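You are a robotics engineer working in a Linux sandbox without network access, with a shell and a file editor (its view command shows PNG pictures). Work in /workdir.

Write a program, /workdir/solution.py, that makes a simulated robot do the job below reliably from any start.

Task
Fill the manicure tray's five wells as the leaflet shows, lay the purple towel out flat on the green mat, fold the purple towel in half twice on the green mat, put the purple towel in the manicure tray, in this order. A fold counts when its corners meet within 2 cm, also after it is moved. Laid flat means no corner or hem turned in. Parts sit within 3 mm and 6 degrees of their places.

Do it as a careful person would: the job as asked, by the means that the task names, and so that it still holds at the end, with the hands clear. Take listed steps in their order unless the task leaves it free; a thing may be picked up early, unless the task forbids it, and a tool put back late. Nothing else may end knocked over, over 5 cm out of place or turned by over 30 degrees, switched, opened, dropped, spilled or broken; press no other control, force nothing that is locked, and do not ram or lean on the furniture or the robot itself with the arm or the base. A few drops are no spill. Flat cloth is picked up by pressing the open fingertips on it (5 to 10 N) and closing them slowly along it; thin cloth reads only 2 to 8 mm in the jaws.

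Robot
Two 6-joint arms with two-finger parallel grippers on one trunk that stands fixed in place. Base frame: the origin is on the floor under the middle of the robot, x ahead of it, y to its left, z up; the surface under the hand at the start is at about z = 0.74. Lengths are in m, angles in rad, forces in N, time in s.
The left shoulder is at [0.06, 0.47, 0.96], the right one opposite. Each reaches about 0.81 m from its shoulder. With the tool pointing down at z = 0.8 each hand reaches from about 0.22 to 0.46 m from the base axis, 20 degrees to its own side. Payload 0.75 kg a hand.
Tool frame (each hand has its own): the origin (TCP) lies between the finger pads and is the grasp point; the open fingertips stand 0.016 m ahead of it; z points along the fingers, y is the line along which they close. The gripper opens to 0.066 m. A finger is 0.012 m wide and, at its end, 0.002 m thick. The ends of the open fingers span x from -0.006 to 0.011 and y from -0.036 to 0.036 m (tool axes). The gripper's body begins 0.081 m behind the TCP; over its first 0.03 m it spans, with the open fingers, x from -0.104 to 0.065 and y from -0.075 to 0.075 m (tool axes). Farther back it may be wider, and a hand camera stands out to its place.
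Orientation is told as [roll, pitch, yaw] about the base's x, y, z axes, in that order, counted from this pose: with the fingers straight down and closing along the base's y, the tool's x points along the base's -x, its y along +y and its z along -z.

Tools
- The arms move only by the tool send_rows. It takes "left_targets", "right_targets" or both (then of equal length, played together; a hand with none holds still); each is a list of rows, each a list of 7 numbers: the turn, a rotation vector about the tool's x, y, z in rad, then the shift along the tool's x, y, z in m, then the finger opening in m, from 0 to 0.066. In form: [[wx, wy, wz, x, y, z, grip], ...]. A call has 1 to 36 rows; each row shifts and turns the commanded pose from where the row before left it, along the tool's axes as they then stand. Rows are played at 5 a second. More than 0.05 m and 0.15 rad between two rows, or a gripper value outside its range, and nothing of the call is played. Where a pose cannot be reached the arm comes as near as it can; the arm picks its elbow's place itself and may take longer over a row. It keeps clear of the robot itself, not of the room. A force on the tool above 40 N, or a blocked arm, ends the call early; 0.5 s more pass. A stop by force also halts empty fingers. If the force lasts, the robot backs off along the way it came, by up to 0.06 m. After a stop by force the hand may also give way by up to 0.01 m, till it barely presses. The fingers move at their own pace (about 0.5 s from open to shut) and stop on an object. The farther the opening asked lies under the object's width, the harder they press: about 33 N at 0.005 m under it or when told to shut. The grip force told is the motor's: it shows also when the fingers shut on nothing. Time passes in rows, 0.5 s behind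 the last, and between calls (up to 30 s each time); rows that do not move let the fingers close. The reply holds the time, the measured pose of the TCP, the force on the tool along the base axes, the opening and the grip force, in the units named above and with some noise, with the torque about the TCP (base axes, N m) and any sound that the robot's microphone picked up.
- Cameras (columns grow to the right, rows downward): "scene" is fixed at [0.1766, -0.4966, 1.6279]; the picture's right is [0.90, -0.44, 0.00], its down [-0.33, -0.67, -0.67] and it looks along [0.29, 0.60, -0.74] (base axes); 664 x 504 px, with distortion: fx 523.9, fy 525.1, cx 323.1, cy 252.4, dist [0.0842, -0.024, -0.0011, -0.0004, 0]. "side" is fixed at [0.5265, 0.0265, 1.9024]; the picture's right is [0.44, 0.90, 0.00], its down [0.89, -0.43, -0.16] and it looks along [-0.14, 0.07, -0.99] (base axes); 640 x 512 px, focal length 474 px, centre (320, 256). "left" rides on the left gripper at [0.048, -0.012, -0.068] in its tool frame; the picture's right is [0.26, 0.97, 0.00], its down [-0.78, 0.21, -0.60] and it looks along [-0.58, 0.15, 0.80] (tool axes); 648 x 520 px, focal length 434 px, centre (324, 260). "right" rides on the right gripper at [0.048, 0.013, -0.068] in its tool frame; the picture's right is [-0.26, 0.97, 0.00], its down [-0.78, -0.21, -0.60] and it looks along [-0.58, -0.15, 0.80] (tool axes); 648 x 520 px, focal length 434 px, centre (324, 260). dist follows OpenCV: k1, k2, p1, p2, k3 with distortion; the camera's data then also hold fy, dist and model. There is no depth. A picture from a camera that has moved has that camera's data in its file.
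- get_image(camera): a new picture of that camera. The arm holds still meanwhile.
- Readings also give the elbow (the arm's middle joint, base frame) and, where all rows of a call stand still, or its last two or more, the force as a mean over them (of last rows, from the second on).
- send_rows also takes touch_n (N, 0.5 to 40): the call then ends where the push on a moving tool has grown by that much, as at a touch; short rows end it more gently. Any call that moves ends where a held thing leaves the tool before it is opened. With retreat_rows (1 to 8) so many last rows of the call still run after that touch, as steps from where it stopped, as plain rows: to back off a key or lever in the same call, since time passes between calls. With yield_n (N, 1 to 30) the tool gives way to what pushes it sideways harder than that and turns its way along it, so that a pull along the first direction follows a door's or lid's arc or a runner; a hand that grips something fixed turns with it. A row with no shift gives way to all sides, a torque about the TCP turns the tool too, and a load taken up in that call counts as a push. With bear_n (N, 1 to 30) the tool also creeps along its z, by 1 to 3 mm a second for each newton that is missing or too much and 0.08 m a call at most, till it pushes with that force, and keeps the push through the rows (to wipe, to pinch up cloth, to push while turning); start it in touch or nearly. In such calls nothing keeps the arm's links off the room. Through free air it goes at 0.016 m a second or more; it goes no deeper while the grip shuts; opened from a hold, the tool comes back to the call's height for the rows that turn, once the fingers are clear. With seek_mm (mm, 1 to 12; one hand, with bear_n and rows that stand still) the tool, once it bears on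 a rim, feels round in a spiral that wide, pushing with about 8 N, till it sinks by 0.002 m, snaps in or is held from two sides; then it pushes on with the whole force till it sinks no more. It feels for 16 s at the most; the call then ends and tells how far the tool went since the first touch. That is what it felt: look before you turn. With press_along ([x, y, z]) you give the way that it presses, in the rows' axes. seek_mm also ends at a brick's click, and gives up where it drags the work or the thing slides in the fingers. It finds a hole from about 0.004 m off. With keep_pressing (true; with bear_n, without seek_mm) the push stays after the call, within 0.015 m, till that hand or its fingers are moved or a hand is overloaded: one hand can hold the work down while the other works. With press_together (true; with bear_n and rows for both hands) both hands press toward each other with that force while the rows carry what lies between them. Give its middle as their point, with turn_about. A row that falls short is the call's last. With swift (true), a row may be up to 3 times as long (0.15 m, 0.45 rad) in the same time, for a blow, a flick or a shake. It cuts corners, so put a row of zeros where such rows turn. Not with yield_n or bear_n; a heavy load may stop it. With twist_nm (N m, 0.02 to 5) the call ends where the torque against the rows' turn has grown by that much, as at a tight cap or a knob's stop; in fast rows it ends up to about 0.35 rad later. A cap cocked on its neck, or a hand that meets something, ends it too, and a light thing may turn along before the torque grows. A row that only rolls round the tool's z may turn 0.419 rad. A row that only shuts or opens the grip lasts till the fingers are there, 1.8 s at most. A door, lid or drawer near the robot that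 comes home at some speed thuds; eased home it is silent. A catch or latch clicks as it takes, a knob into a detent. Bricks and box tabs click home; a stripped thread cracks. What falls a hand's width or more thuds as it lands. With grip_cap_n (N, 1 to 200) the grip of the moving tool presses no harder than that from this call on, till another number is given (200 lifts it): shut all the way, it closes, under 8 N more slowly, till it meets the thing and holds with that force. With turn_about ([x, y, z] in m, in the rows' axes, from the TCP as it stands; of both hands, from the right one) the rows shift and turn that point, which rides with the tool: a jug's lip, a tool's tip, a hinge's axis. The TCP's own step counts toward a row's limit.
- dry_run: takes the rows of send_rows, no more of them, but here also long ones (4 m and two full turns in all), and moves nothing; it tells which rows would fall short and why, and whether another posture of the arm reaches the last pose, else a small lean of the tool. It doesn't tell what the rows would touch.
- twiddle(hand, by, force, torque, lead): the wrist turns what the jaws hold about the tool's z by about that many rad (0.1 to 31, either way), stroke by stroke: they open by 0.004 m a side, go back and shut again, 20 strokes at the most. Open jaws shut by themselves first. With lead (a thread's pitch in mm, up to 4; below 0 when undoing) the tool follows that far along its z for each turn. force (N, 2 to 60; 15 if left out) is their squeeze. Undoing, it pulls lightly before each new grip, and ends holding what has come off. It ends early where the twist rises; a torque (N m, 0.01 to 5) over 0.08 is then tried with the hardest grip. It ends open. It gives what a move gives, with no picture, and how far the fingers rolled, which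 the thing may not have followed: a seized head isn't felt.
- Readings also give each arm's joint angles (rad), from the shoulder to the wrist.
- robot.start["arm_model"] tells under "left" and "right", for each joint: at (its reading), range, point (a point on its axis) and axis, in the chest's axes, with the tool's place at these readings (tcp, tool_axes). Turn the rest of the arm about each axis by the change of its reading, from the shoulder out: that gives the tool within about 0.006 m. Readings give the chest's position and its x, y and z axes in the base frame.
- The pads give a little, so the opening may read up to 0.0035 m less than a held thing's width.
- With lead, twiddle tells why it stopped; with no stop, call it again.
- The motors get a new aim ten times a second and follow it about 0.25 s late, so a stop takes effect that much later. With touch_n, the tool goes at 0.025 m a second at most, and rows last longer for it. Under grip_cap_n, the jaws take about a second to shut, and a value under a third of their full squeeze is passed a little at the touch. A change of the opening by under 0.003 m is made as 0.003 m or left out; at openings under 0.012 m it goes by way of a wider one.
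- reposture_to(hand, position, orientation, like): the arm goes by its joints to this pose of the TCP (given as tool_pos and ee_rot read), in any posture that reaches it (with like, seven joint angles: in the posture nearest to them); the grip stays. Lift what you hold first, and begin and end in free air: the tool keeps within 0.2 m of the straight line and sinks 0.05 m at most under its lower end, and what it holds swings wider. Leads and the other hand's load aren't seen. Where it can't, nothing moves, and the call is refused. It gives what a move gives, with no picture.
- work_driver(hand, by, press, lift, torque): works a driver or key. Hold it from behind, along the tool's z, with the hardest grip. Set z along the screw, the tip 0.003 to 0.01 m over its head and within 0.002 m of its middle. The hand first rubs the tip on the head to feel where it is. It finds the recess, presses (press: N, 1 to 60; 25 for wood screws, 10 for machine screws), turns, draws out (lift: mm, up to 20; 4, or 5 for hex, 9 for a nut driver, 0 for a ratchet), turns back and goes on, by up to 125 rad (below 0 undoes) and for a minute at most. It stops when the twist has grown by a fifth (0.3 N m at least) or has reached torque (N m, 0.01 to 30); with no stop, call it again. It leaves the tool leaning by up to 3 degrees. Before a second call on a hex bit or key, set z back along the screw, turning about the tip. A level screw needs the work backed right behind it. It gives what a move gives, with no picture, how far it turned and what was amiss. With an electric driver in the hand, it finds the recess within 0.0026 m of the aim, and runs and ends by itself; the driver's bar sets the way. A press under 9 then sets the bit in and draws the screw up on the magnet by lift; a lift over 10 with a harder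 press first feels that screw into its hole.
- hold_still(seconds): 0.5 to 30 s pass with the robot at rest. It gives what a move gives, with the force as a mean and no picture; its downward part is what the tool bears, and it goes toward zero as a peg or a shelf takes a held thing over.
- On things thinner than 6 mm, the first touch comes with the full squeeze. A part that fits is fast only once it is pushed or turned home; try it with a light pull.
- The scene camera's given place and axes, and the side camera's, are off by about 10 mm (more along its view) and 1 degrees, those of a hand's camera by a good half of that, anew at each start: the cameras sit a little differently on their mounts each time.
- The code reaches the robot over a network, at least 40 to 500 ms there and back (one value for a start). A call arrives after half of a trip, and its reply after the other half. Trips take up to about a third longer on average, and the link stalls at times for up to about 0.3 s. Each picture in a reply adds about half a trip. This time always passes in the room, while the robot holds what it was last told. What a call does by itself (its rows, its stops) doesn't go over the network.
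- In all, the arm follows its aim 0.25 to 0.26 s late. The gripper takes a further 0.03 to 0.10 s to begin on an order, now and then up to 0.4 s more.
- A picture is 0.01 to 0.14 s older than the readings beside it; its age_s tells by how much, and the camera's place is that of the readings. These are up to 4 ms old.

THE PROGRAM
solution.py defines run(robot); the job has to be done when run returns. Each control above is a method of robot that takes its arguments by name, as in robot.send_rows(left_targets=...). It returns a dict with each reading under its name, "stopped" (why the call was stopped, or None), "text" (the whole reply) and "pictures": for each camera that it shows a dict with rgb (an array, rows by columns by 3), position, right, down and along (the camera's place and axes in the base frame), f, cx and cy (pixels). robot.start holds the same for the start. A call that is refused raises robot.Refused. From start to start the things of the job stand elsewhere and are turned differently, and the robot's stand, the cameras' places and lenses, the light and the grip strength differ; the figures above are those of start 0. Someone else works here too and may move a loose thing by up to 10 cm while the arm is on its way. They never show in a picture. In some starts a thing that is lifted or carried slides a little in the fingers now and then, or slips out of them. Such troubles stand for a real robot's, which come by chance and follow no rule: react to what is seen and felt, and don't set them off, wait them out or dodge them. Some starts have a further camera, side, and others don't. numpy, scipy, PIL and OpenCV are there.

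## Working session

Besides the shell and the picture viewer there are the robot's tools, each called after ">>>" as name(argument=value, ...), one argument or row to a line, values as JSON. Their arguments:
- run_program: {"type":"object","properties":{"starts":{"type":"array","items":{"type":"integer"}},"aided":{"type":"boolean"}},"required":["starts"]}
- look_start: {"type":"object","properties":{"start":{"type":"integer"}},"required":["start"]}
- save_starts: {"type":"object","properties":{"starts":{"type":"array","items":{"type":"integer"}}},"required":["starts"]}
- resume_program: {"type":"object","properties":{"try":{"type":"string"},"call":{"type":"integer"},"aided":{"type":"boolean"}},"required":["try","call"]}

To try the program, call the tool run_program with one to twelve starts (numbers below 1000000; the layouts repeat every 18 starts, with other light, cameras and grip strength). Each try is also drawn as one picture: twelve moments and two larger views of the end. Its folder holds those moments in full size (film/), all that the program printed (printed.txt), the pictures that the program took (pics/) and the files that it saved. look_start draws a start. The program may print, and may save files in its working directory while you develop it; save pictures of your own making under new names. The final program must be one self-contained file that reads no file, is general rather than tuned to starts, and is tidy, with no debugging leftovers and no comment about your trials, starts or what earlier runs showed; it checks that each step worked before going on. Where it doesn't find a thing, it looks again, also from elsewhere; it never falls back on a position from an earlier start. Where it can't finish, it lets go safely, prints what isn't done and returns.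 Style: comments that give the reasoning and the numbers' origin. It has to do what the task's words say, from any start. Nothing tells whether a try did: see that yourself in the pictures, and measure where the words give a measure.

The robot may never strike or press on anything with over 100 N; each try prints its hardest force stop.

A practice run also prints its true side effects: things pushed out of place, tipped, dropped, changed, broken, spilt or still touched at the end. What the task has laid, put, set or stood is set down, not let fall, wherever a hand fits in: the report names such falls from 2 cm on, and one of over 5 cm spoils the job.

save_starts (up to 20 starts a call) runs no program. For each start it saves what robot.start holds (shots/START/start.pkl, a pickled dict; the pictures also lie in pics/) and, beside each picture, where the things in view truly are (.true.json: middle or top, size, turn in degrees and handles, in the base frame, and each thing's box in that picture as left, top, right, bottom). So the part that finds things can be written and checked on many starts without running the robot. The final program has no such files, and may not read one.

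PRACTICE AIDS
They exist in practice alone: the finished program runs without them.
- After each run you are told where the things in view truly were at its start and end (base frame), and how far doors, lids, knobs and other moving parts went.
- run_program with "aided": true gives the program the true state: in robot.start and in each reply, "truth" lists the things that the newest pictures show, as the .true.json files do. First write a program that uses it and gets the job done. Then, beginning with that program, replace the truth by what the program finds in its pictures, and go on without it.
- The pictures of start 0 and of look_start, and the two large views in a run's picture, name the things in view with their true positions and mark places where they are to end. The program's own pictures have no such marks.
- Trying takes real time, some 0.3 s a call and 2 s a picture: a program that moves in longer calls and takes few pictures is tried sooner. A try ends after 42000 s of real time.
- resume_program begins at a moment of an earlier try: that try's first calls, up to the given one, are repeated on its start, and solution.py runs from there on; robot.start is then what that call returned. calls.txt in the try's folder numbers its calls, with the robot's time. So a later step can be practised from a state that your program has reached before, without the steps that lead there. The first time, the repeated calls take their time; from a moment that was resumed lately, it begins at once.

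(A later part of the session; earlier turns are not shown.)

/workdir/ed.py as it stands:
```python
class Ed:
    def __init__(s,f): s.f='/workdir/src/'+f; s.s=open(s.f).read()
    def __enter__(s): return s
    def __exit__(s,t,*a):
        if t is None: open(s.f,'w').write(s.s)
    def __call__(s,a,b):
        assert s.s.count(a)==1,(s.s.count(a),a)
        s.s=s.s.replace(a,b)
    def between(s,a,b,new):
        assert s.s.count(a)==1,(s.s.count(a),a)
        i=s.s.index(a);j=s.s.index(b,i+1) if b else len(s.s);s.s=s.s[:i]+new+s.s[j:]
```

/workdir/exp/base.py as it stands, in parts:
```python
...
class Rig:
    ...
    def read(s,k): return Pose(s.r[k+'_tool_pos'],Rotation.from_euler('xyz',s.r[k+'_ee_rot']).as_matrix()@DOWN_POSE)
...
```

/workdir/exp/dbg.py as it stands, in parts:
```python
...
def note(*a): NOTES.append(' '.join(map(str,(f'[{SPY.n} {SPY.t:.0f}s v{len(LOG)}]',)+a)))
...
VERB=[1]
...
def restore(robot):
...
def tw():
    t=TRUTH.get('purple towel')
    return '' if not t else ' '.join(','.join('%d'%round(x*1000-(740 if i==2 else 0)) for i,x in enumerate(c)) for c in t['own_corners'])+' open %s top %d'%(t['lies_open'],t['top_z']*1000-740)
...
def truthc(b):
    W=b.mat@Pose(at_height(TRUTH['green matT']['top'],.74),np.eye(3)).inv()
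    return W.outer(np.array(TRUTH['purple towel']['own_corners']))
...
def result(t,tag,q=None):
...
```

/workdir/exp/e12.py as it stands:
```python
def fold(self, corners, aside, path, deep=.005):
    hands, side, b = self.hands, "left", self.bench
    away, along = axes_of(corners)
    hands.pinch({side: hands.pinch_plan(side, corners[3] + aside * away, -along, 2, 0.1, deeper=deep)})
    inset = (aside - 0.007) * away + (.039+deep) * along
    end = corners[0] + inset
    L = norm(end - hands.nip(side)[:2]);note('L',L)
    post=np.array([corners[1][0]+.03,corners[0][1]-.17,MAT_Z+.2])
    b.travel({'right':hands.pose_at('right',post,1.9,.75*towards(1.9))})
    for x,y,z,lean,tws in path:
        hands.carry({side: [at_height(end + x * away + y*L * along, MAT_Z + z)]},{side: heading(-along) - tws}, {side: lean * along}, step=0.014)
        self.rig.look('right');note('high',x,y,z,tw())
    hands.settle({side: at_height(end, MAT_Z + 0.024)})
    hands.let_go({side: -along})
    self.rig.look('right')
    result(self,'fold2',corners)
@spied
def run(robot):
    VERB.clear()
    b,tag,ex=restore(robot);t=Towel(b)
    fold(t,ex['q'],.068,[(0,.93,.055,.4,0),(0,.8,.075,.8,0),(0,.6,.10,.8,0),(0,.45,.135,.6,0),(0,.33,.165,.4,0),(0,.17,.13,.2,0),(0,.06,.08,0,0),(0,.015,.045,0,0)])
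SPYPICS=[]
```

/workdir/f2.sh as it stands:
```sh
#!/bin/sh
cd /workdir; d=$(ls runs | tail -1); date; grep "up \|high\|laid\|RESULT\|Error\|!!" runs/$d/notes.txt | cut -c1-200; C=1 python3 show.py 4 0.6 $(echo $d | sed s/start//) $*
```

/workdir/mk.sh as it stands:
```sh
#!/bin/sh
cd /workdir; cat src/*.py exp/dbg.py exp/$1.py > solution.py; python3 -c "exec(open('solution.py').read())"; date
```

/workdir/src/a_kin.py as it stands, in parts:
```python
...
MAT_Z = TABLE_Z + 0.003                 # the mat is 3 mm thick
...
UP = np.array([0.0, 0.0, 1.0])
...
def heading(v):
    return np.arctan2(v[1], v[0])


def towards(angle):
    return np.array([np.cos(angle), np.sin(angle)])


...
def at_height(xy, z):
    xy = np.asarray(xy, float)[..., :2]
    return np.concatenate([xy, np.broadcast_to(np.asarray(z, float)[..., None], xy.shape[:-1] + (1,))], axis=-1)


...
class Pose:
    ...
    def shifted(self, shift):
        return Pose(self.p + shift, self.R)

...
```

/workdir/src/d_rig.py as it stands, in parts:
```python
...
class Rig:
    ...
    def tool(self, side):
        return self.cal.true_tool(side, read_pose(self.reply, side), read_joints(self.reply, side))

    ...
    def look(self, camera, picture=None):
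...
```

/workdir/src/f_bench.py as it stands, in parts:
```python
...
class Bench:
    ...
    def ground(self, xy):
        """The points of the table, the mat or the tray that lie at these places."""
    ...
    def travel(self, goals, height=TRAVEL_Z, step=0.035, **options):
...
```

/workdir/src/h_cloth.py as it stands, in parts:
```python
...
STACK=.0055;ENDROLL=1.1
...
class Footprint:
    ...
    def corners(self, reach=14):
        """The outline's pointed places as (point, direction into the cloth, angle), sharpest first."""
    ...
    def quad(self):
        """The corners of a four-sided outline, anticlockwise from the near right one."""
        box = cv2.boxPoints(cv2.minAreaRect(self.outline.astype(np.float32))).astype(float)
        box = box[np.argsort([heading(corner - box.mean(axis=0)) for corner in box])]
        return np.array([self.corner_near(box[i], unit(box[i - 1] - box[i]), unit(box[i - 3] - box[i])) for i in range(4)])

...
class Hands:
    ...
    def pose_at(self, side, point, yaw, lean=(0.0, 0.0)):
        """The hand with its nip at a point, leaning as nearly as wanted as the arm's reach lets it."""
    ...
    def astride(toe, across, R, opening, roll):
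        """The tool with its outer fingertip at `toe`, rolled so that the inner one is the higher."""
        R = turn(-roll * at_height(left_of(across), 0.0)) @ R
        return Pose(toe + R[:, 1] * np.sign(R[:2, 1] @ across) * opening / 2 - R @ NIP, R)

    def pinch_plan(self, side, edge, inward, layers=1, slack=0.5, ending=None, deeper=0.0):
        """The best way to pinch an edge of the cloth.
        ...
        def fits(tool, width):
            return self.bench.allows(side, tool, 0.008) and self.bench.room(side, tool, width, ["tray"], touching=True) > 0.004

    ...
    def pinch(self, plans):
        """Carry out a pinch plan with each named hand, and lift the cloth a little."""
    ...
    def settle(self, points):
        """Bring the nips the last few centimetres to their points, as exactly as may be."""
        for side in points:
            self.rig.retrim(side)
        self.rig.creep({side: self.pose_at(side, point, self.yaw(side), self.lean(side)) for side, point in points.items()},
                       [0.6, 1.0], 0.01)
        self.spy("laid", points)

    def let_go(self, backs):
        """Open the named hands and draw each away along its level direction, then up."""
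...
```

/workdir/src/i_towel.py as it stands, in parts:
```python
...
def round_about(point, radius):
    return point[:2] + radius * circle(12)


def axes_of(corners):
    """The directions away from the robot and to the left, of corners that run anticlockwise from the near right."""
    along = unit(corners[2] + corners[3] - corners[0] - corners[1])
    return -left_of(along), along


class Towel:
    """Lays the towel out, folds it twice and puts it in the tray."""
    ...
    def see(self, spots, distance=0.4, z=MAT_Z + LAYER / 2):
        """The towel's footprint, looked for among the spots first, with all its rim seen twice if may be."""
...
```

View /workdir/v/m.png

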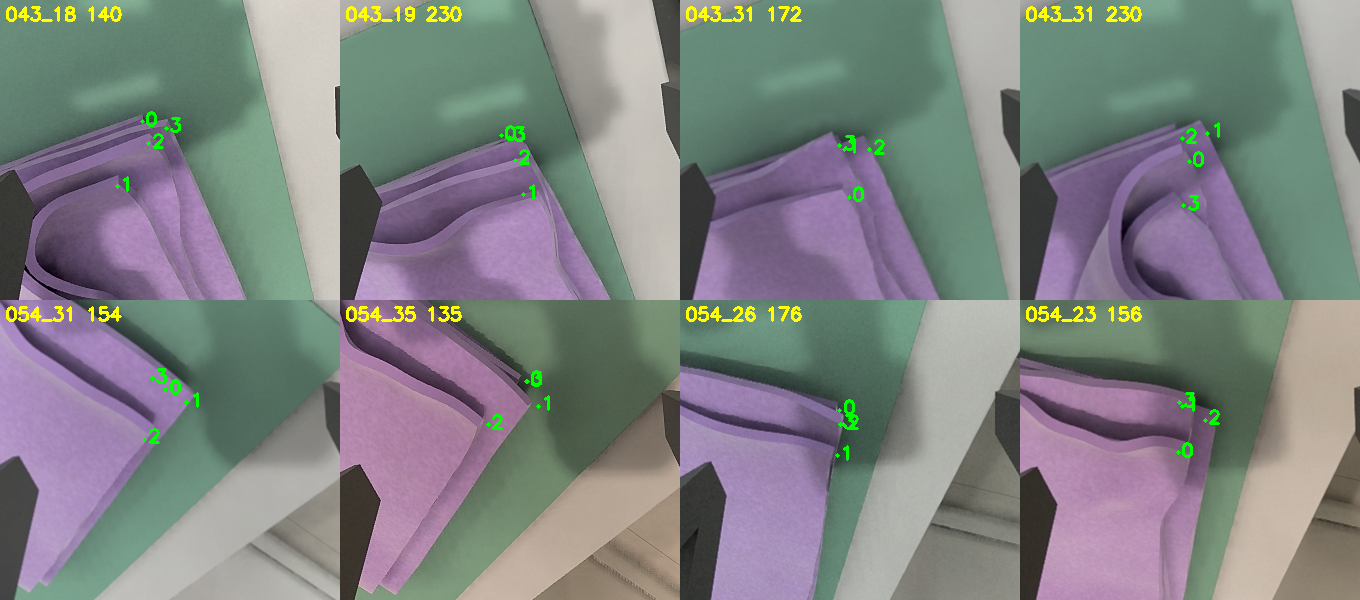

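```bash
cd /workdir && ls -la --time-style=+%d_%H:%M exp | awk '{print $5,$6,$7}' | paste - - - - ; for d in runs/0[23]*; do if grep -q "RESULT stow" $d/notes.txt 2>/dev/null; then echo $d $(grep -A3 "def stow" $d/solution.py | grep '"""' | tail -1| cut -c10-110); grep "RESULT stow\|RESULT fold2" $d/notes.txt | cut -d']' -f2 | cut -d'|' -f1 | sed 's/RESULT//' | paste -s | cut -c1-230; fi; done
```

```text
  	4096 03_09:41 .	4096 03_11:01 ..	1801 02_23:33 base.py
1527886 02_23:37 cal1.pkl	1335 02_23:37 cal1.py	3080 02_23:37 cal2.py	1262 02_23:36 col.py
9287 03_07:02 dbg.py	1574 02_23:33 e1.py	477 03_05:33 e10.py	159 03_09:19 e11.py
1154 03_09:38 e12.py	2555 02_23:40 e2.py	1695 02_23:47 e3.py	177 03_01:35 e4.py
981 03_01:27 e5.py	3227 03_03:01 e6.py	1473 03_03:14 e7.py	3099 03_03:26 e8.py
1067 03_09:42 e9.py	105136040 02_23:38 fing.pkl	1019 02_23:38 fing.py	1912 02_23:39 fing2.py
196 03_06:40 go.py	850 02_23:43 grip.py	920 03_08:09 hold.py	3396 03_08:13 hold2.py
781 03_08:11 hold3.py	591 03_08:11 hold4.py	971 02_23:39 lag.py	1072 03_08:13 loc.py
4233 03_09:46 mock.py	4282 02_23:38 poses2.pkl	4282 02_23:38 poses6.pkl	1685 02_23:51 prof.py
16743 03_05:23 r1.py	13805 03_06:15 r2.py	1361 02_23:38 rect.py	1785128 02_23:38 rect2.npy
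1785128 02_23:38 rect6.npy	2001 02_23:55 t1.py	2205 02_23:55 t2.py	1275 02_23:57 t3.py
928 03_00:00 t4.py	1247 03_00:14 t5.py	660 03_01:33 t6.py	1464 03_01:34 t7.py
1322 03_02:12 t8.py	692 03_03:49 w.py	1805 03_09:41 w1.py	1313 02_23:46 wall.py
1145 03_09:41 wedge.py			
runs/022_start5 ""Lift the packet by its open end and lay it, same side up, in the tray's compartment."""
  fold2 spread 25 [  3 -10  25	  stow end spread 21 [  1 -13  20
runs/023_start5 ""Lift the packet by its open end and lay it, same side up, in the tray's compartment."""
  fold2 spread 50 [-6  7 31	  stow end spread 80 [21  8 18
runs/024_start5 ""Lift the packet by its open end and lay it, same side up, in the tray's compartment."""
  fold2 spread 38 [15  3 40	  stow long spread 24 [ 0  4 28
runs/027_start5 ""Lift the packet by its open end and lay it, same side up, in the tray's compartment."""
  fold2 spread 45 [ 8 -6 12	  stow spread 42 [ 8 -9 12
runs/035_start5 ""Lift the packet by its open end and lay it, same side up, in the tray's compartment."""
  fold2 spread 28 [ 6  1 22	  stow spread 27 [ 5  0 22
runs/036_start5 ""Lift the packet by its open end and lay it, same side up, in the tray's compartment."""
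  fold2 spread 21 [ 5 -2 27	  stow spread 26 [ 2 -8 21
runs/037_start5 ""Lift the packet by its open end and lay it, same side up, in the tray's compartment."""
  fold2 spread 23 [ 2  7 28	  stow spread 27 [ 2  1 24
runs/038_start5 ""Lift the packet by its open end and lay it, same side up, in the tray's compartment."""
  fold2 spread 24 [ 3  6 25	  stow spread 27 [ 2  1 26
```

```bash
cd /workdir && python3 - <<'EOF'
from ed import Ed
with Ed('h_cloth.py') as r:
    r("STACK=.0055;ENDROLL=1.1\n","")
    r('''# and the tool's poses with open, with half shut and with shut jaws.
Pinch = collections.namedtuple("Pinch", "cost across opening wide half shut")
NO_PINCH = Pinch(np.inf, *[None] * 5)''','''# and the tool's poses with open and with shut jaws.
Pinch = collections.namedtuple("Pinch", "cost across opening wide shut")
NO_PINCH = Pinch(np.inf, *[None] * 4)''')
    r("        stack = STACK * (layers - 1)   # so much higher than the outer fingertip the inner one rests\n","        roll = 0.004 * (layers - 1) / opening   # pressed layers are 4 mm thick\n")
    r.between("                # The outer fingertip keeps to the ground","        return best",'''                wide = self.astride(at_height(pin - across * opening, level), across, R, opening, roll)
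                shut = self.astride(at_height(pin, level + 0.6 * roll * opening), across, R, 0.0, 1.5 * roll)
                if fits(wide, opening) and fits(shut, 0.0):
                    best = Pinch(cost, across, opening, wide, shut)
''')
    r("RIDGE, tool, tool, tool)","RIDGE, tool, tool)")
    r("wide, half, shut = (dict","wide, shut = (dict")
    r("[tool[side].shifted(UP * heights[side]) for tool in (half, shut)]","[shut[side].shifted(UP * heights[side])]")
EOF
cat > exp/e13.py <<'EOF'
def lift(self,corners,point,way,L,layers=3,deeper=0,move=(0,0)):
    hands, side, b = self.hands, "left", self.bench
    def carry(stops, lean, **options):
        hands.carry({side: [at_height(point + ahead * way, MAT_Z + z) for ahead, z in stops]},{side: heading(way)}, {side: lean * way}, **options)
        self.rig.look('right');note('high',tw())
    hands.pinch({side: hands.pinch_plan(side, point, way, layers, 0.25, deeper=deeper)})
    c=corners.mean(0);post=np.array([c[0]-.1,c[1]-.3,MAT_Z+.22]);h=heading(c-post[:2])
    b.travel({'right':hands.pose_at('right',post,h,.6*towards(h))});self.rig.look('right')
    carry([(.42*L,.48*L),(.7*L,.8*L)],0,step=.018)
    carry([(.94*L,L+.015),(.94*L,L+.05)],0,step=.018,rest=3)
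    point=point+move
    carry([(.88*L,L+.03),(.88*L,.88*L),(.7*L,.72*L)],.25,step=.012)
    carry([(.46*L,.5*L),(.06,.068)],.5,step=.012)
    hands.settle({side: b.ground(point + 0.03 * way) + UP * 0.018})
    hands.let_go({side: -0.6 * way})
    self.rig.look('right')
    q=self.see(round_about(c+move, 0.12), 0.28, MAT_Z + 0.014).quad()
    result(self,'even',q);return q
@spied
def run(robot):
    VERB.clear()
    b,tag,ex=restore(robot);t=Towel(b);q=ex['q'];result(t,'fold2',q)
    for n in range(2):
        away,along=axes_of(q)
        q=lift(t,q,q[2:].mean(0),-along,.2)
SPYPICS=[]
EOF
./mk.sh e13
```

```text
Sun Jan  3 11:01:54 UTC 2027
```

>>> resume_program(
  try="043_start31",
  call=516,
  aided=true,
)

```text
start 31: the program ran to its end; ended at 1097 s after 60 calls; force stops 0; side effects: none; picture: runs/055_start31/film.png
truly, at the start (base frame, m): manicure tray middle [0.521, 0.48, 0.751], turned -82.0 degrees; red polish bottle middle [0.27, 0.36, 0.775], turned 84.0 degrees; remover bottle middle [0.325, 0.565, 0.789], turned 120.0 degrees; cuticle cream jar middle [0.282, 0.463, 0.76], turned 67.0 degrees; pink polish bottle middle [0.278, -0.228, 0.775], turned 115.0 degrees; nail buffer block middle [0.346, -0.292, 0.785], turned 177.0 degrees; purple towel middle [0.545, -0.335, 0.763], its own corners [[0.472, -0.248, 0.743], [0.511, -0.378, 0.742], [0.634, -0.431, 0.743], [0.551, -0.276, 0.775]], 26% lying open; green mat top [0.461, 0.07, 0.743], turned 90.0 degrees; manicure tray top [0.516, 0.511, 0.746], turned 8.0 degrees
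truly, at the end (base frame, m): manicure tray middle [0.519, 0.48, 0.751], turned -82.0 degrees; red polish bottle middle [0.477, 0.371, 0.783], turned -172.0 degrees; remover bottle middle [0.631, 0.391, 0.797], turned -173.0 degrees; cuticle cream jar middle [0.525, 0.377, 0.775], turned 75.0 degrees; pink polish bottle middle [0.43, 0.364, 0.783], turned -172.0 degrees; nail buffer block middle [0.583, 0.384, 0.793], turned 8.0 degrees; purple towel middle [0.388, -0.004, 0.757], its own corners [[0.314, -0.074, 0.761], [0.364, 0.009, 0.745], [0.302, -0.091, 0.749], [0.334, -0.111, 0.746]], 27% lying open; green mat top [0.461, 0.07, 0.743], turned 90.0 degrees; manicure tray top [0.515, 0.511, 0.746], turned 8.0 degrees; manicure tray leaflet middle [0.794, 0.125, 0.873], turned -88.0 degrees
[60 1096s v18] end real 251 cpu 5 MB 199
```

```bash
cd /workdir && sed -i 's/"up \\|high\\|laid/"up \\|laid/; s/show.py 4 0.6/show.py 4 0.55/' f2.sh && ./f2.sh 2:10
```

```text
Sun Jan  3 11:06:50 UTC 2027
[2 0s v2] RESULT fold2 A 11,-2 B 4,19 B-A 6,2 SPREAD 19 | 9,10,6 -2,11,11 8,3,15 12,21,24 | 153,5 152,199 1,204 turn 3
[12 1010s v2]    up l w10.4 nip[386  47  38] miss[ 2 -5 14] 
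[24 1029s v7]    laid l w9.1 nip[391  48  30] miss[ -2   3 -10] 
[31 1042s v10] RESULT even A 33,77 B -16,34 B-A -10,-32 SPREAD 89 | 32,80,5 -1,3,6 13,-8,6 -3,26,27 | 143,-5 144,188 0,199 turn -2
[41 1065s v10]    up l w9.2 nip[387  45  39] miss[ 3 -5 13] 
[53 1083s v15]    laid l w8.8 nip[393  46  33] miss[ -2   3 -12] 
[60 1096s v18] RESULT even A 58,102 B -22,36 B-A -7,-52 SPREAD 124 | 54,99,5 -4,-3,9 29,-22,6 8,14,21 | 157,-13 151,177 6,191 turn -3
```

View /workdir/v/m.png

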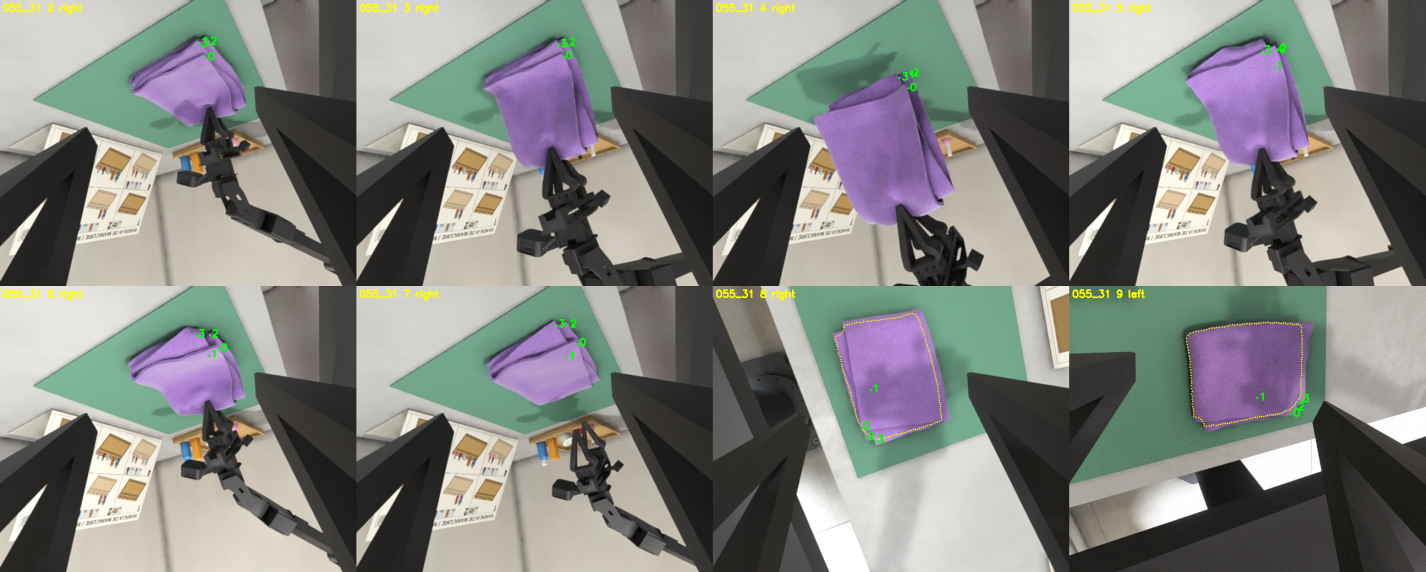

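```bash
cd /workdir && python3 - <<'EOF'
s=open('exp/e13.py').read()
s=s.replace("carry([(.88*L,L+.03),(.88*L,.88*L),(.7*L,.72*L)],.25,step=.012)","carry([(1.25*L,L+.0),(1.0*L,.75*L),(.7*L,.55*L)],.25,step=.012)").replace("carry([(.46*L,.5*L),(.06,.068)]","carry([(.46*L,.35*L),(.06,.05)]")
open('exp/e13.py','w').write(s)
EOF
./mk.sh e13
```

```text
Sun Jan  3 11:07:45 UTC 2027
```

>>> resume_program(
  try="043_start31",
  call=516,
  aided=true,
)

```text
start 31: the program ran to its end; ended at 1100 s after 60 calls; force stops 0; side effects: none; picture: runs/056_start31/film.png
truly, at the start (base frame, m): manicure tray middle [0.521, 0.48, 0.751], turned -82.0 degrees; red polish bottle middle [0.27, 0.36, 0.775], turned 84.0 degrees; remover bottle middle [0.325, 0.565, 0.789], turned 120.0 degrees; cuticle cream jar middle [0.282, 0.463, 0.76], turned 67.0 degrees; pink polish bottle middle [0.278, -0.228, 0.775], turned 115.0 degrees; nail buffer block middle [0.346, -0.292, 0.785], turned 177.0 degrees; purple towel middle [0.545, -0.335, 0.763], its own corners [[0.472, -0.248, 0.743], [0.511, -0.378, 0.742], [0.634, -0.431, 0.743], [0.551, -0.276, 0.775]], 26% lying open; green mat top [0.461, 0.07, 0.743], turned 90.0 degrees; manicure tray top [0.516, 0.511, 0.746], turned 8.0 degrees
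truly, at the end (base frame, m): manicure tray middle [0.519, 0.48, 0.751], turned -82.0 degrees; red polish bottle middle [0.477, 0.371, 0.783], turned -172.0 degrees; remover bottle middle [0.631, 0.391, 0.797], turned -173.0 degrees; cuticle cream jar middle [0.525, 0.377, 0.775], turned 75.0 degrees; pink polish bottle middle [0.43, 0.364, 0.783], turned -172.0 degrees; nail buffer block middle [0.583, 0.384, 0.793], turned 8.0 degrees; purple towel middle [0.382, -0.016, 0.755], its own corners [[0.284, -0.063, 0.758], [0.312, -0.098, 0.746], [0.288, -0.092, 0.747], [0.3, -0.107, 0.747]], 28% lying open; green mat top [0.461, 0.07, 0.743], turned 90.0 degrees; manicure tray top [0.515, 0.511, 0.746], turned 8.0 degrees; manicure tray leaflet middle [0.794, 0.125, 0.873], turned -88.0 degrees
[60 1099s v18] end real 322 cpu 5 MB 199
```

```bash
cd /workdir && ./f2.sh 4:8 12:16
```

```text
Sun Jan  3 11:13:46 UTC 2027
[2 0s v2] RESULT fold2 A 11,-2 B 4,19 B-A 6,2 SPREAD 19 | 9,10,6 -2,11,11 8,3,15 12,21,24 | 153,5 152,199 1,204 turn 3
[12 1010s v2]    up l w9.2 nip[386  45  39] miss[ 2 -4 13] 
[24 1030s v7]    laid l w8.5 nip[389  50  24] miss[-1  1 -4] 
[31 1042s v10] RESULT even A 27,7 B -13,32 B-A -7,2 SPREAD 34 | 23,19,6 -4,12,7 10,2,11 -4,33,18 | 148,12 147,203 2,213 turn -2
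[41 1067s v10]    up l w8.5 nip[390  45  37] miss[ 2 -5 15] 
[53 1086s v15]    laid l w8.5 nip[394  47  26] miss[-1  2 -6] 
[60 1099s v18] RESULT even A 25,-1 B -24,40 B-A -10,8 SPREAD 47 | 13,11,6 -12,13,7 3,0,7 -21,41,18 | 140,5 142,197 -2,215 turn -11
```

View /workdir/v/m.png

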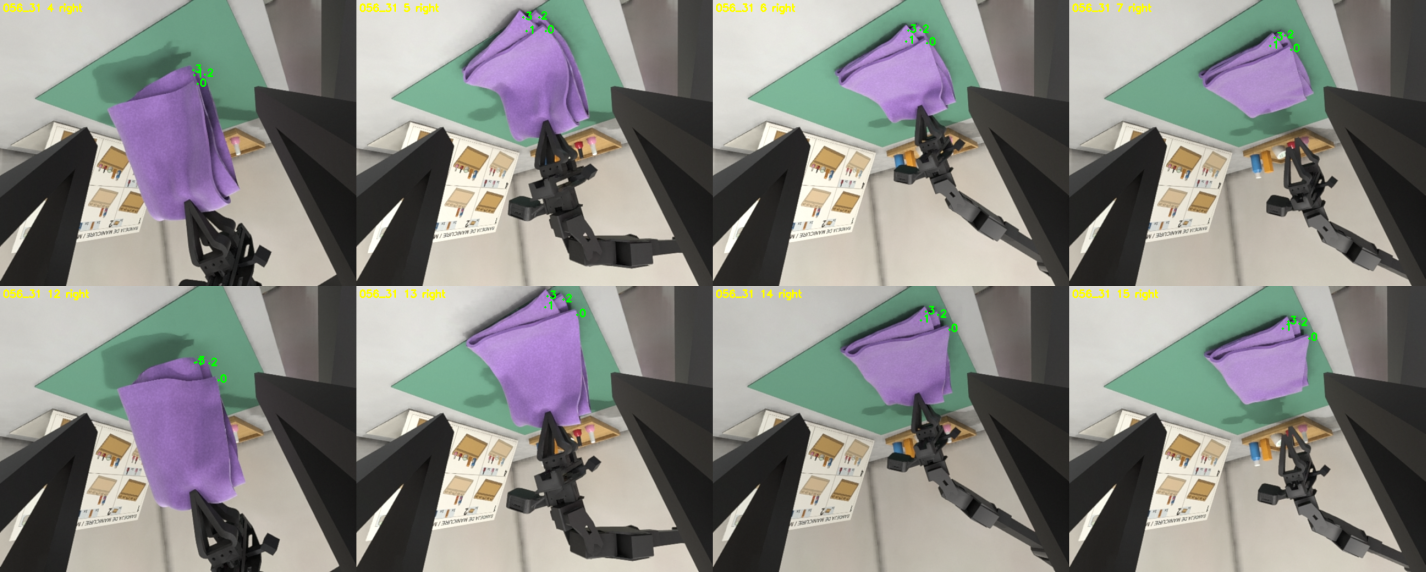

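```bash
cd /workdir && sed -n 1,45p exp/e8.py | cut -c1-220; for d in runs/02[2-9]* runs/03*; do echo $d $(grep "RESULT" $d/notes.txt | grep -v stow| cut -d']' -f2- | sed 's/RESULT//' | tail -1 | cut -c1-120); done
```

```text
def Y(a): return {k:a*MIRROR[k] for k in SHOULDER}
def around(q,m=.02):
    q=np.array(q)[:,:2];q=q+m*1.4*unit(q-q.mean(0))
    return np.vstack([np.linspace(q[i-1],q[i],5)[1:] for i in range(4)]+[q.mean(0)])
def see(h,q,d=.42,**k):
    f=Footprint(h.look_over(around(q),d,**k));q=f.quad();note('quad',*(q*1000));return q
def settle(h,goals,faces):
    rig=h.rig
    for k in goals: rig.retrim(k)
    rig.creep({k:h.pose_at(k,p,faces[k]+h.holding[k]) for k,p in goals.items()},[.55,1.],.01)
    h.spy('laid',goals)
def fold1(h,q):
    nr,fr,fl,nl=q;u=unit(fr+fl-nr-nl);v=left_of(u);B=.03
    far={'left':fl,'right':fr};near={'left':nl,'right':nr}
    h.pinch({k:(far[k],unit(-u+MIRROR[k]*v)) for k in far},B,endings=Y(-2.36))
    inw={k:unit(u+MIRROR[k]*v) for k in far}
    end={k:at_height(near[k]+B*inw[k],MAT_Z+.012) for k in far};faces={k:heading(-inw[k]) for k in far}
    for k in far: h.rig.trim[k][:]=0
    h.carry({k:[at_height(h.nip(k)+s*(end[k]-h.nip(k)),MAT_Z+z) for s,z in ((.2,.09),(.45,.125),(.7,.095),(.88,.05))] for k in far},faces,step=.015)
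    settle(h,end,faces)
    h.let_go({k:-inw[k] for k in far})
    return see(h,[nr,(nr+fr)/2,(nl+fl)/2,nl],.33)
def fold2(h,q):
    nr,fr,fl,nl=q;v=unit(nl+fl-nr-fr);B=.03;k='left';e=(nl+fl)/2
    h.bench.travel({'right':h.bench.hub('right')})
    h.pinch({k:(e,-v)},B,slack=.15)
    h.rig.trim[k][:]=0
    h.carry({k:[at_height(e-.02*v,MAT_Z+.1),at_height(e+.01*v,MAT_Z+.19)]},step=.012,rest=1);h.spy('high',[k])
    c=e-.2*v
    f=Footprint(h.look_over(Grid(c-[.1,.06],c+[.11,.05],.05).xy,.25))
    al=f.outline@v;ends=f.outline[al<al.min()+.06];u=-left_of(v);mid=(ends@u).max()/2+(ends@u).min()/2
    r=mid*u+np.median((ends@v)[abs(ends@u-mid)<.05])*v;note('right end',r*1000)
    end=at_height(r+B*v,MAT_Z+.02)
    h.carry({k:[at_height(end[:2]+d*v,MAT_Z+z) for d,z in ((.14,.16),(.08,.115),(.03,.06))]},step=.015)
    settle(h,{k:end},{k:heading(-v)})
    h.rig.look('right')
    h.let_go({k:-v})
    return see(h,[r-.075*u,r+.075*u,r+.075*u+.2*v,r-.075*u+.2*v],.25)
def stow(h,q):
    b=h.bench;nr,fr,fl,nl=q;v=unit(nl+fl-nr-fr);B=.045;k='left';e=(nr+fr)/2
    b.travel({'right':b.hub('right')})
    h.pinch({k:(e,v)},B,slack=.3)
    h.rig.trim[k][:]=0
    c=b.tray.outer([-.031,0,0])[:2];w=b.tray.R[:2,1];w=w*np.sign(w@[1,1])
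    h.carry({k:[at_height(e+.1*v,MAT_Z+.12),at_height(e+.17*v,MAT_Z+.2),at_height(e+.17*v,MAT_Z+.32)]},step=.015,rest=1);h.spy('high',[k]);b.fixed_views()
runs/022_start5 fold2 spread 25 [ 3 -10 25] [0 0 8] [-5 -5 6] [ 2 15 27] turn 3
runs/023_start5 fold2 spread 50 [-6 7 31] [ 27 -23 10] [-4 14 6] [-17 2 24] turn 6
runs/024_start5 fold2 spread 38 [15 3 40] [-23 2 10] [-8 -4 16] [15 0 20] turn 7
runs/025_start5 fold2 spread 42 [-1 14 9] [ 4 -27 28] [ 1 5 20] [-4 9 13] turn -10
runs/026_start5 fold2 spread 23 [ 2 -3 6] [-1 -7 32] [ 1 17 15] [-1 -7 12] turn -0
runs/027_start5 fold2 spread 45 [ 8 -6 12] [18 15 25] [-8 2 36] [-18 -11 6] turn -7
runs/028_start5 fold2 spread 22 [-2 -6 6] [ 1 -4 27] [ 4 16 13] [-3 -6 12] turn -2
runs/029_start5 fold2 spread 21 [ 0 -5 7] [ 0 -5 29] [ 4 15 17] [-4 -4 13] turn -2
runs/030_start5 fold2 spread 39 [ 2 -10 3] [ 5 1 23] [ 8 20 8] [-15 -11 4] turn -6
runs/031_start5 fold2 spread 43 [19 8 6] [-13 -11 12] [-23 0 5] [17 4 11] turn -6
runs/032_start5 fold2 spread 22 [ 3 -8 6] [-3 -1 31] [ 2 14 14] [-3 -5 11] turn 1
runs/033_start5
runs/034_start5
runs/035_start5 fold2 spread 28 [ 6 1 22] [-8 13 8] [ 1 -14 13] [ 1 1 16] turn 6
runs/036_start5 fold2 spread 21 [ 5 -2 27] [-3 12 8] [ 0 -9 12] [-2 -2 17] turn 3
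runs/037_start5 fold2 spread 23 [ 2 7 28] [-3 6 8] [-9 0 16] [ 11 -12 23] turn 0
runs/038_start5 fold2 spread 24 [ 3 6 25] [-1 5 9] [-9 3 15] [ 8 -13 19] turn 2
runs/039_start5 fold1 367,337,10 359,-56,7 353,-69,19 351,323,10 open 0.51 top 22
```

```bash
cd /workdir && python3 - <<'EOF'
import re
s=open('exp/e12.py').read()
s=re.sub(r"    fold\(t,ex.*\n","    fold(t,ex['q'],.055,[(0,.93,.06,.3,0),(.003,.8,.10,.4,0),(.005,.5,.19,.2,0),(.005,.25,.28,0,0),(.005,.1,.325,0,0),(.005,.3,.27,-.2,0),(.005,.52,.195,-.2,0),(.012,.33,.165,.4,0),(.012,.17,.13,.2,0),(.006,.06,.08,0,0),(0,.015,.045,0,0)])\n",s)
open('exp/e12.py','w').write(s)
EOF
./mk.sh e12
```

```text
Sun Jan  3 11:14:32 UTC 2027
```

>>> resume_program(
  try="043_start27",
  call=562,
  aided=true,
)

```text
start 27: the program ran to its end; ended at 1107 s after 42 calls; force stops 0; side effects: none; picture: runs/057_start27/film.png
truly, at the start (base frame, m): manicure tray middle [0.643, 0.477, 0.751], turned 88.0 degrees; red polish bottle middle [0.306, 0.2, 0.775], turned 3.0 degrees; remover bottle middle [0.329, 0.36, 0.789], turned 120.0 degrees; cuticle cream jar middle [0.427, 0.437, 0.76], turned -6.0 degrees; pink polish bottle middle [0.309, -0.164, 0.775], turned -20.0 degrees; nail buffer block middle [0.462, -0.227, 0.785], turned 54.0 degrees; purple towel middle [0.57, -0.345, 0.762], its own corners [[0.508, -0.251, 0.743], [0.527, -0.393, 0.743], [0.651, -0.448, 0.743], [0.59, -0.195, 0.743]], 29% lying open; green mat top [0.511, 0.07, 0.743], turned 90.0 degrees; manicure tray top [0.642, 0.446, 0.746], turned 178.0 degrees
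truly, at the end (base frame, m): manicure tray middle [0.643, 0.476, 0.751], turned 88.0 degrees; red polish bottle middle [0.702, 0.577, 0.783], turned -4.0 degrees; remover bottle middle [0.546, 0.583, 0.797], turned -2.0 degrees; cuticle cream jar middle [0.65, 0.579, 0.768], turned -114.0 degrees; pink polish bottle middle [0.75, 0.576, 0.783], turned -1.0 degrees; nail buffer block middle [0.597, 0.581, 0.793], turned 177.0 degrees; purple towel middle [0.422, -0.015, 0.755], its own corners [[0.355, -0.106, 0.746], [0.356, -0.102, 0.771], [0.357, -0.128, 0.757], [0.349, -0.1, 0.748]], 27% lying open; green mat top [0.511, 0.07, 0.743], turned 90.0 degrees; manicure tray top [0.642, 0.445, 0.746], turned 178.0 degrees; white round bead middle [0.506, -0.54, 0.753], turned -90.0 degrees; gold flat bead middle [0.556, -0.54, 0.75], turned -90.0 degrees; black round bead middle [0.506, -0.59, 0.753], turned -90.0 degrees; red round bead middle [0.556, -0.59, 0.753], turned -90.0 degrees; purple round bead middle [0.456, -0.59, 0.753], turned -90.0 degrees; charm pin middle [0.526, -0.69, 0.813], turned -90.0 degrees
[42 1107s v14] end real 139 cpu 2 MB 136
```

```bash
cd /workdir && ./f2.sh 4:10 11 13; grep high runs/$(ls runs | tail -1)/notes.txt | cut -c1-110
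```

```text
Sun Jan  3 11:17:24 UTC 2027
[13 1076s v2]    up l w7.5 nip[400 255  34] miss[ 7 -5 16] 
[38 1102s v13]    laid l w6.0 nip[399 -66  23] miss[ 0 -1  4] 
[42 1107s v14] RESULT fold2 A 6,-6 B -1,26 B-A 5,-12 SPREAD 29 | 4,7,6 -2,13,8 6,-15,17 5,11,31 | 143,2 139,395 3,400 turn 0
[16 1080s v3] high 0 0.93 0.06 356,-106,6 356,254,70 348,246,81 350,-101,10 open 0.45 top 88
[18 1082s v4] high 0.003 0.8 0.1 356,-106,6 362,213,116 352,204,123 350,-101,10 open 0.39 top 124
[20 1085s v5] high 0.005 0.5 0.19 356,-106,6 371,126,195 355,113,200 350,-101,10 open 0.28 top 212
[22 1088s v6] high 0.005 0.25 0.28 356,-106,6 377,49,252 359,40,260 350,-101,10 open 0.19 top 290
[24 1089s v7] high 0.005 0.1 0.325 356,-106,6 382,-2,283 366,-7,290 350,-101,10 open 0.13 top 334
[26 1091s v8] high 0.005 0.3 0.27 356,-106,6 379,66,260 362,61,271 350,-100,10 open 0.2 top 293
[28 1094s v9] high 0.005 0.52 0.195 356,-106,6 378,137,177 361,130,188 350,-100,10 open 0.3 top 209
[30 1096s v10] high 0.012 0.33 0.165 356,-106,6 375,72,160 366,67,162 350,-100,10 open 0.27 top 193
[32 1097s v11] high 0.012 0.17 0.13 356,-106,6 380,25,115 370,20,119 350,-100,10 open 0.26 top 150
[34 1099s v12] high 0.006 0.06 0.08 356,-106,6 363,-20,60 355,-22,64 350,-100,10 open 0.25 top 95
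[36 1100s v13] high 0 0.015 0.045 356,-106,6 356,-43,34 348,-49,35 350,-100,10 open 0.25 top 73
```

View /workdir/v/m.png

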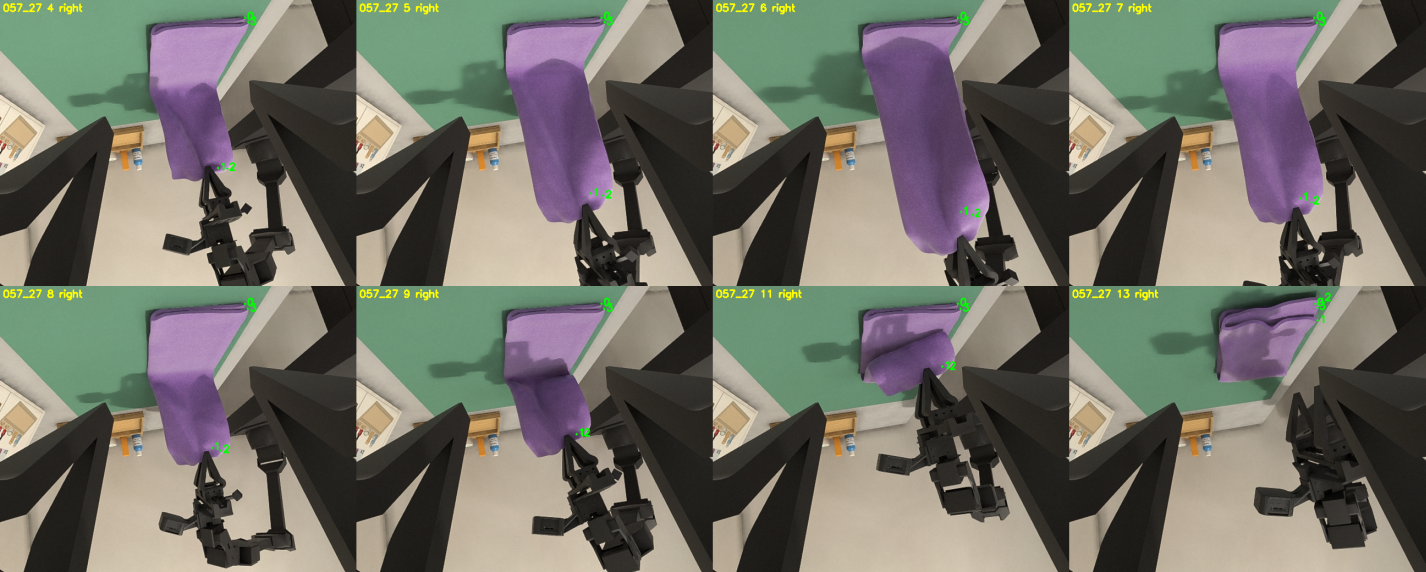

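```bash
cd /workdir && python3 - <<'EOF'
import re
s=open('exp/e12.py').read()
s=re.sub(r"    fold\(t,ex.*\n","    fold(t,ex['q'],.055,[(0,.93,.06,.3,0),(.005,.5,.19,.2,0),(.005,.0,.385,0,0),(.005,.2,.34,0,0),(.005,.42,.28,0,0),(.005,.72,.195,0,0),None,(.012,.33,.165,.4,0),(.012,.17,.13,.2,0),(.006,.06,.08,0,0),(0,.015,.045,0,0)])\n",s)
s=s.replace("    for x,y,z,lean,tws in path:\n","""    for P in path:
        if P is None:
            C=truthc(b)[TRUTH['order']];corners=corners+C[0,:2]-[.005,.002]-corners[0];end=corners[0]+inset;continue
        x,y,z,lean,tws=P
""")
open('exp/e12.py','w').write(s)
EOF
./mk.sh e12
```

```text
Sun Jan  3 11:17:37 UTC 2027
```

>>> resume_program(
  try="043_start27",
  call=562,
  aided=true,
)

```text
start 27: the program ran to its end; ended at 1109 s after 40 calls; force stops 0; side effects: none; picture: runs/058_start27/film.png
truly, at the start (base frame, m): manicure tray middle [0.643, 0.477, 0.751], turned 88.0 degrees; red polish bottle middle [0.306, 0.2, 0.775], turned 3.0 degrees; remover bottle middle [0.329, 0.36, 0.789], turned 120.0 degrees; cuticle cream jar middle [0.427, 0.437, 0.76], turned -6.0 degrees; pink polish bottle middle [0.309, -0.164, 0.775], turned -20.0 degrees; nail buffer block middle [0.462, -0.227, 0.785], turned 54.0 degrees; purple towel middle [0.57, -0.345, 0.762], its own corners [[0.508, -0.251, 0.743], [0.527, -0.393, 0.743], [0.651, -0.448, 0.743], [0.59, -0.195, 0.743]], 29% lying open; green mat top [0.511, 0.07, 0.743], turned 90.0 degrees; manicure tray top [0.642, 0.446, 0.746], turned 178.0 degrees
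truly, at the end (base frame, m): manicure tray middle [0.643, 0.476, 0.751], turned 88.0 degrees; red polish bottle middle [0.702, 0.577, 0.783], turned -4.0 degrees; remover bottle middle [0.546, 0.583, 0.797], turned -2.0 degrees; cuticle cream jar middle [0.65, 0.579, 0.768], turned -114.0 degrees; pink polish bottle middle [0.75, 0.576, 0.783], turned -1.0 degrees; nail buffer block middle [0.597, 0.581, 0.793], turned 177.0 degrees; purple towel middle [0.45, 0.01, 0.755], its own corners [[0.375, -0.075, 0.746], [0.375, -0.071, 0.771], [0.375, -0.096, 0.759], [0.369, -0.068, 0.747]], 27% lying open; green mat top [0.511, 0.07, 0.743], turned 90.0 degrees; manicure tray top [0.642, 0.445, 0.746], turned 178.0 degrees; white round bead middle [0.506, -0.54, 0.753], turned -90.0 degrees; gold flat bead middle [0.556, -0.54, 0.75], turned -90.0 degrees; black round bead middle [0.506, -0.59, 0.753], turned -90.0 degrees; red round bead middle [0.556, -0.59, 0.753], turned -90.0 degrees; purple round bead middle [0.456, -0.59, 0.753], turned -90.0 degrees; charm pin middle [0.526, -0.69, 0.813], turned -90.0 degrees; manicure tray leaflet middle [0.853, 0.007, 0.873], turned -88.0 degrees
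[40 1109s v13] end real 149 cpu 2 MB 136
```

```bash
cd /workdir && ./f2.sh 4:11 12; grep high runs/$(ls runs | tail -1)/notes.txt | cut -c1-110 | sed -n 3,7p
```

```text
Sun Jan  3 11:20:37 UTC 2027
[13 1076s v2]    up l w6.9 nip[399 255  35] miss[ 8 -5 15] 
[36 1104s v12]    laid l w4.5 nip[416 -23  23] miss[ 0 -2  4] 
[40 1109s v13] RESULT fold2 A 6,-7 B 0,25 B-A 3,-12 SPREAD 29 | 7,-4,6 1,3,7 7,-25,19 7,0,31 | 143,2 139,395 3,400 turn 0
[20 1088s v5] high 0.005 0.0 0.385 365,-78,6 385,-42,331 375,-49,332 361,-70,12 open 0.1 top 390
[22 1090s v6] high 0.005 0.2 0.34 370,-65,6 378,29,313 368,23,314 364,-58,7 open 0.14 top 363
[24 1093s v7] high 0.005 0.42 0.28 370,-65,6 382,102,261 366,94,265 364,-58,9 open 0.22 top 296
[26 1095s v8] high 0.005 0.72 0.195 373,-69,6 393,200,177 365,193,193 367,-63,9 open 0.33 top 216
[28 1097s v9] high 0.012 0.33 0.165 373,-69,6 396,114,162 388,107,163 367,-63,9 open 0.27 top 199
```

View /workdir/v/m.png

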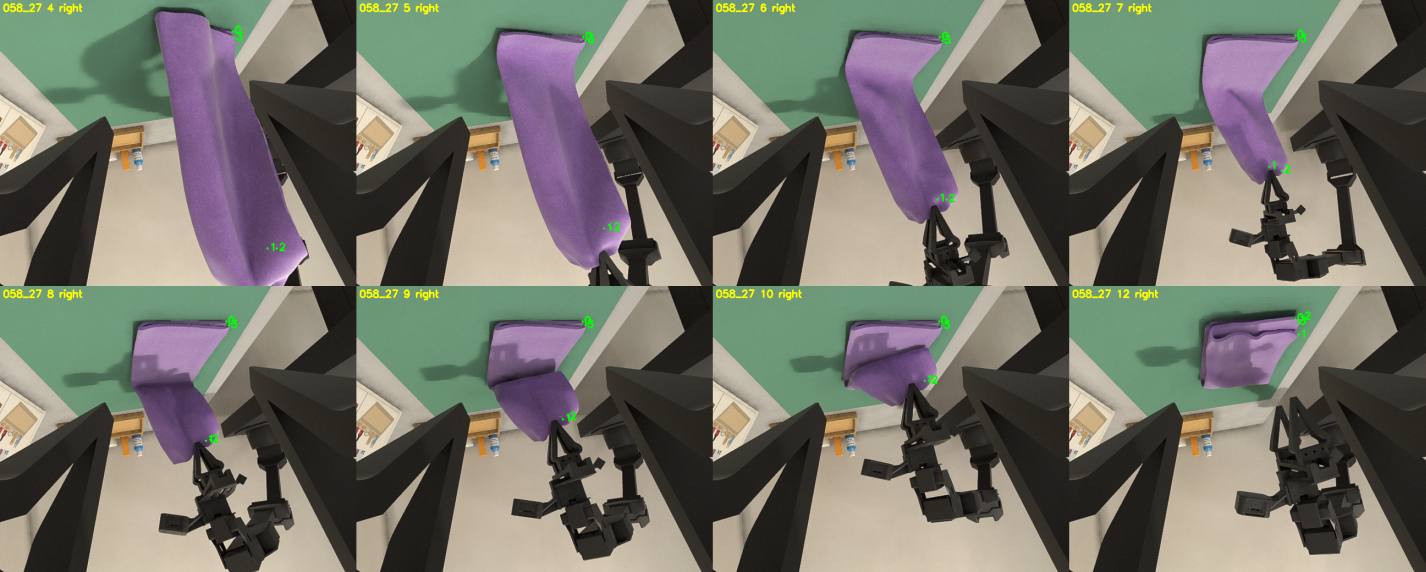

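```bash
cd /workdir && C=1 python3 show.py 3 0.7 054_20 110 111 054_26 122 123 054_22 106 107; sed -n '/RESULT aside/,/not in the/p' runs/054_start22/notes.txt | cut -c1-200
```

```text
[268 457s v100] RESULT aside 0.053
[271 464s v102] footprint 0.0271 504,-142:54 670,-323:79 554,-118:107 506,-205:109 683,-179:114 616,-328:120 532,-248:130 | 514,-136,3 570,-274,3 688,-318,3 594,-163,51 open 0.25 top 71
[271 464s v102] flat? False [ 589.2 -304. ] [ 749.4 -258.8] [ 561.7 -112.7] [ 525.2 -156.5] [ 7.8 71.2  5.   5. ]
[271 464s v102] CKPT open_out
[279 482s v102]    down r w44.7 nip[ 521 -200    4] miss[ -3  -2 -10] 
[280 486s v102]    shut r w8.1 nip[ 545 -189    7] miss[ -6  -4 -13] 
[281 488s v102]    up r w8.1 nip[ 534 -192   33] miss[ 5 -1 14] 
[289 499s v106] hang right L 0.325 nip [401.4 -27.7 531.4] 462,-50,549 453,21,357 331,10,205 375,-115,327 open 0.13 top 559
[294 511s v108] footprint 0.0772 272,17:41 231,-645:88 411,-68:90 194,-622:130 434,-122:133 403,-339:143 | 459,-165,178 445,-107,29 262,15,-23 407,-171,3 open 0.19 top 196
[301 524s v108]    down l w38.1 nip[267   5  -7] miss[ 7  3 -1] 
[302 527s v108]    shut l w0.0 nip[269 -10 -11] miss[ 9 -1  3] 
[303 529s v108]    up l w0.0 nip[276  -6  27] miss[ 2 -5 18] 
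[303 529s v108] ## towel: the towel is not in the fingers
```

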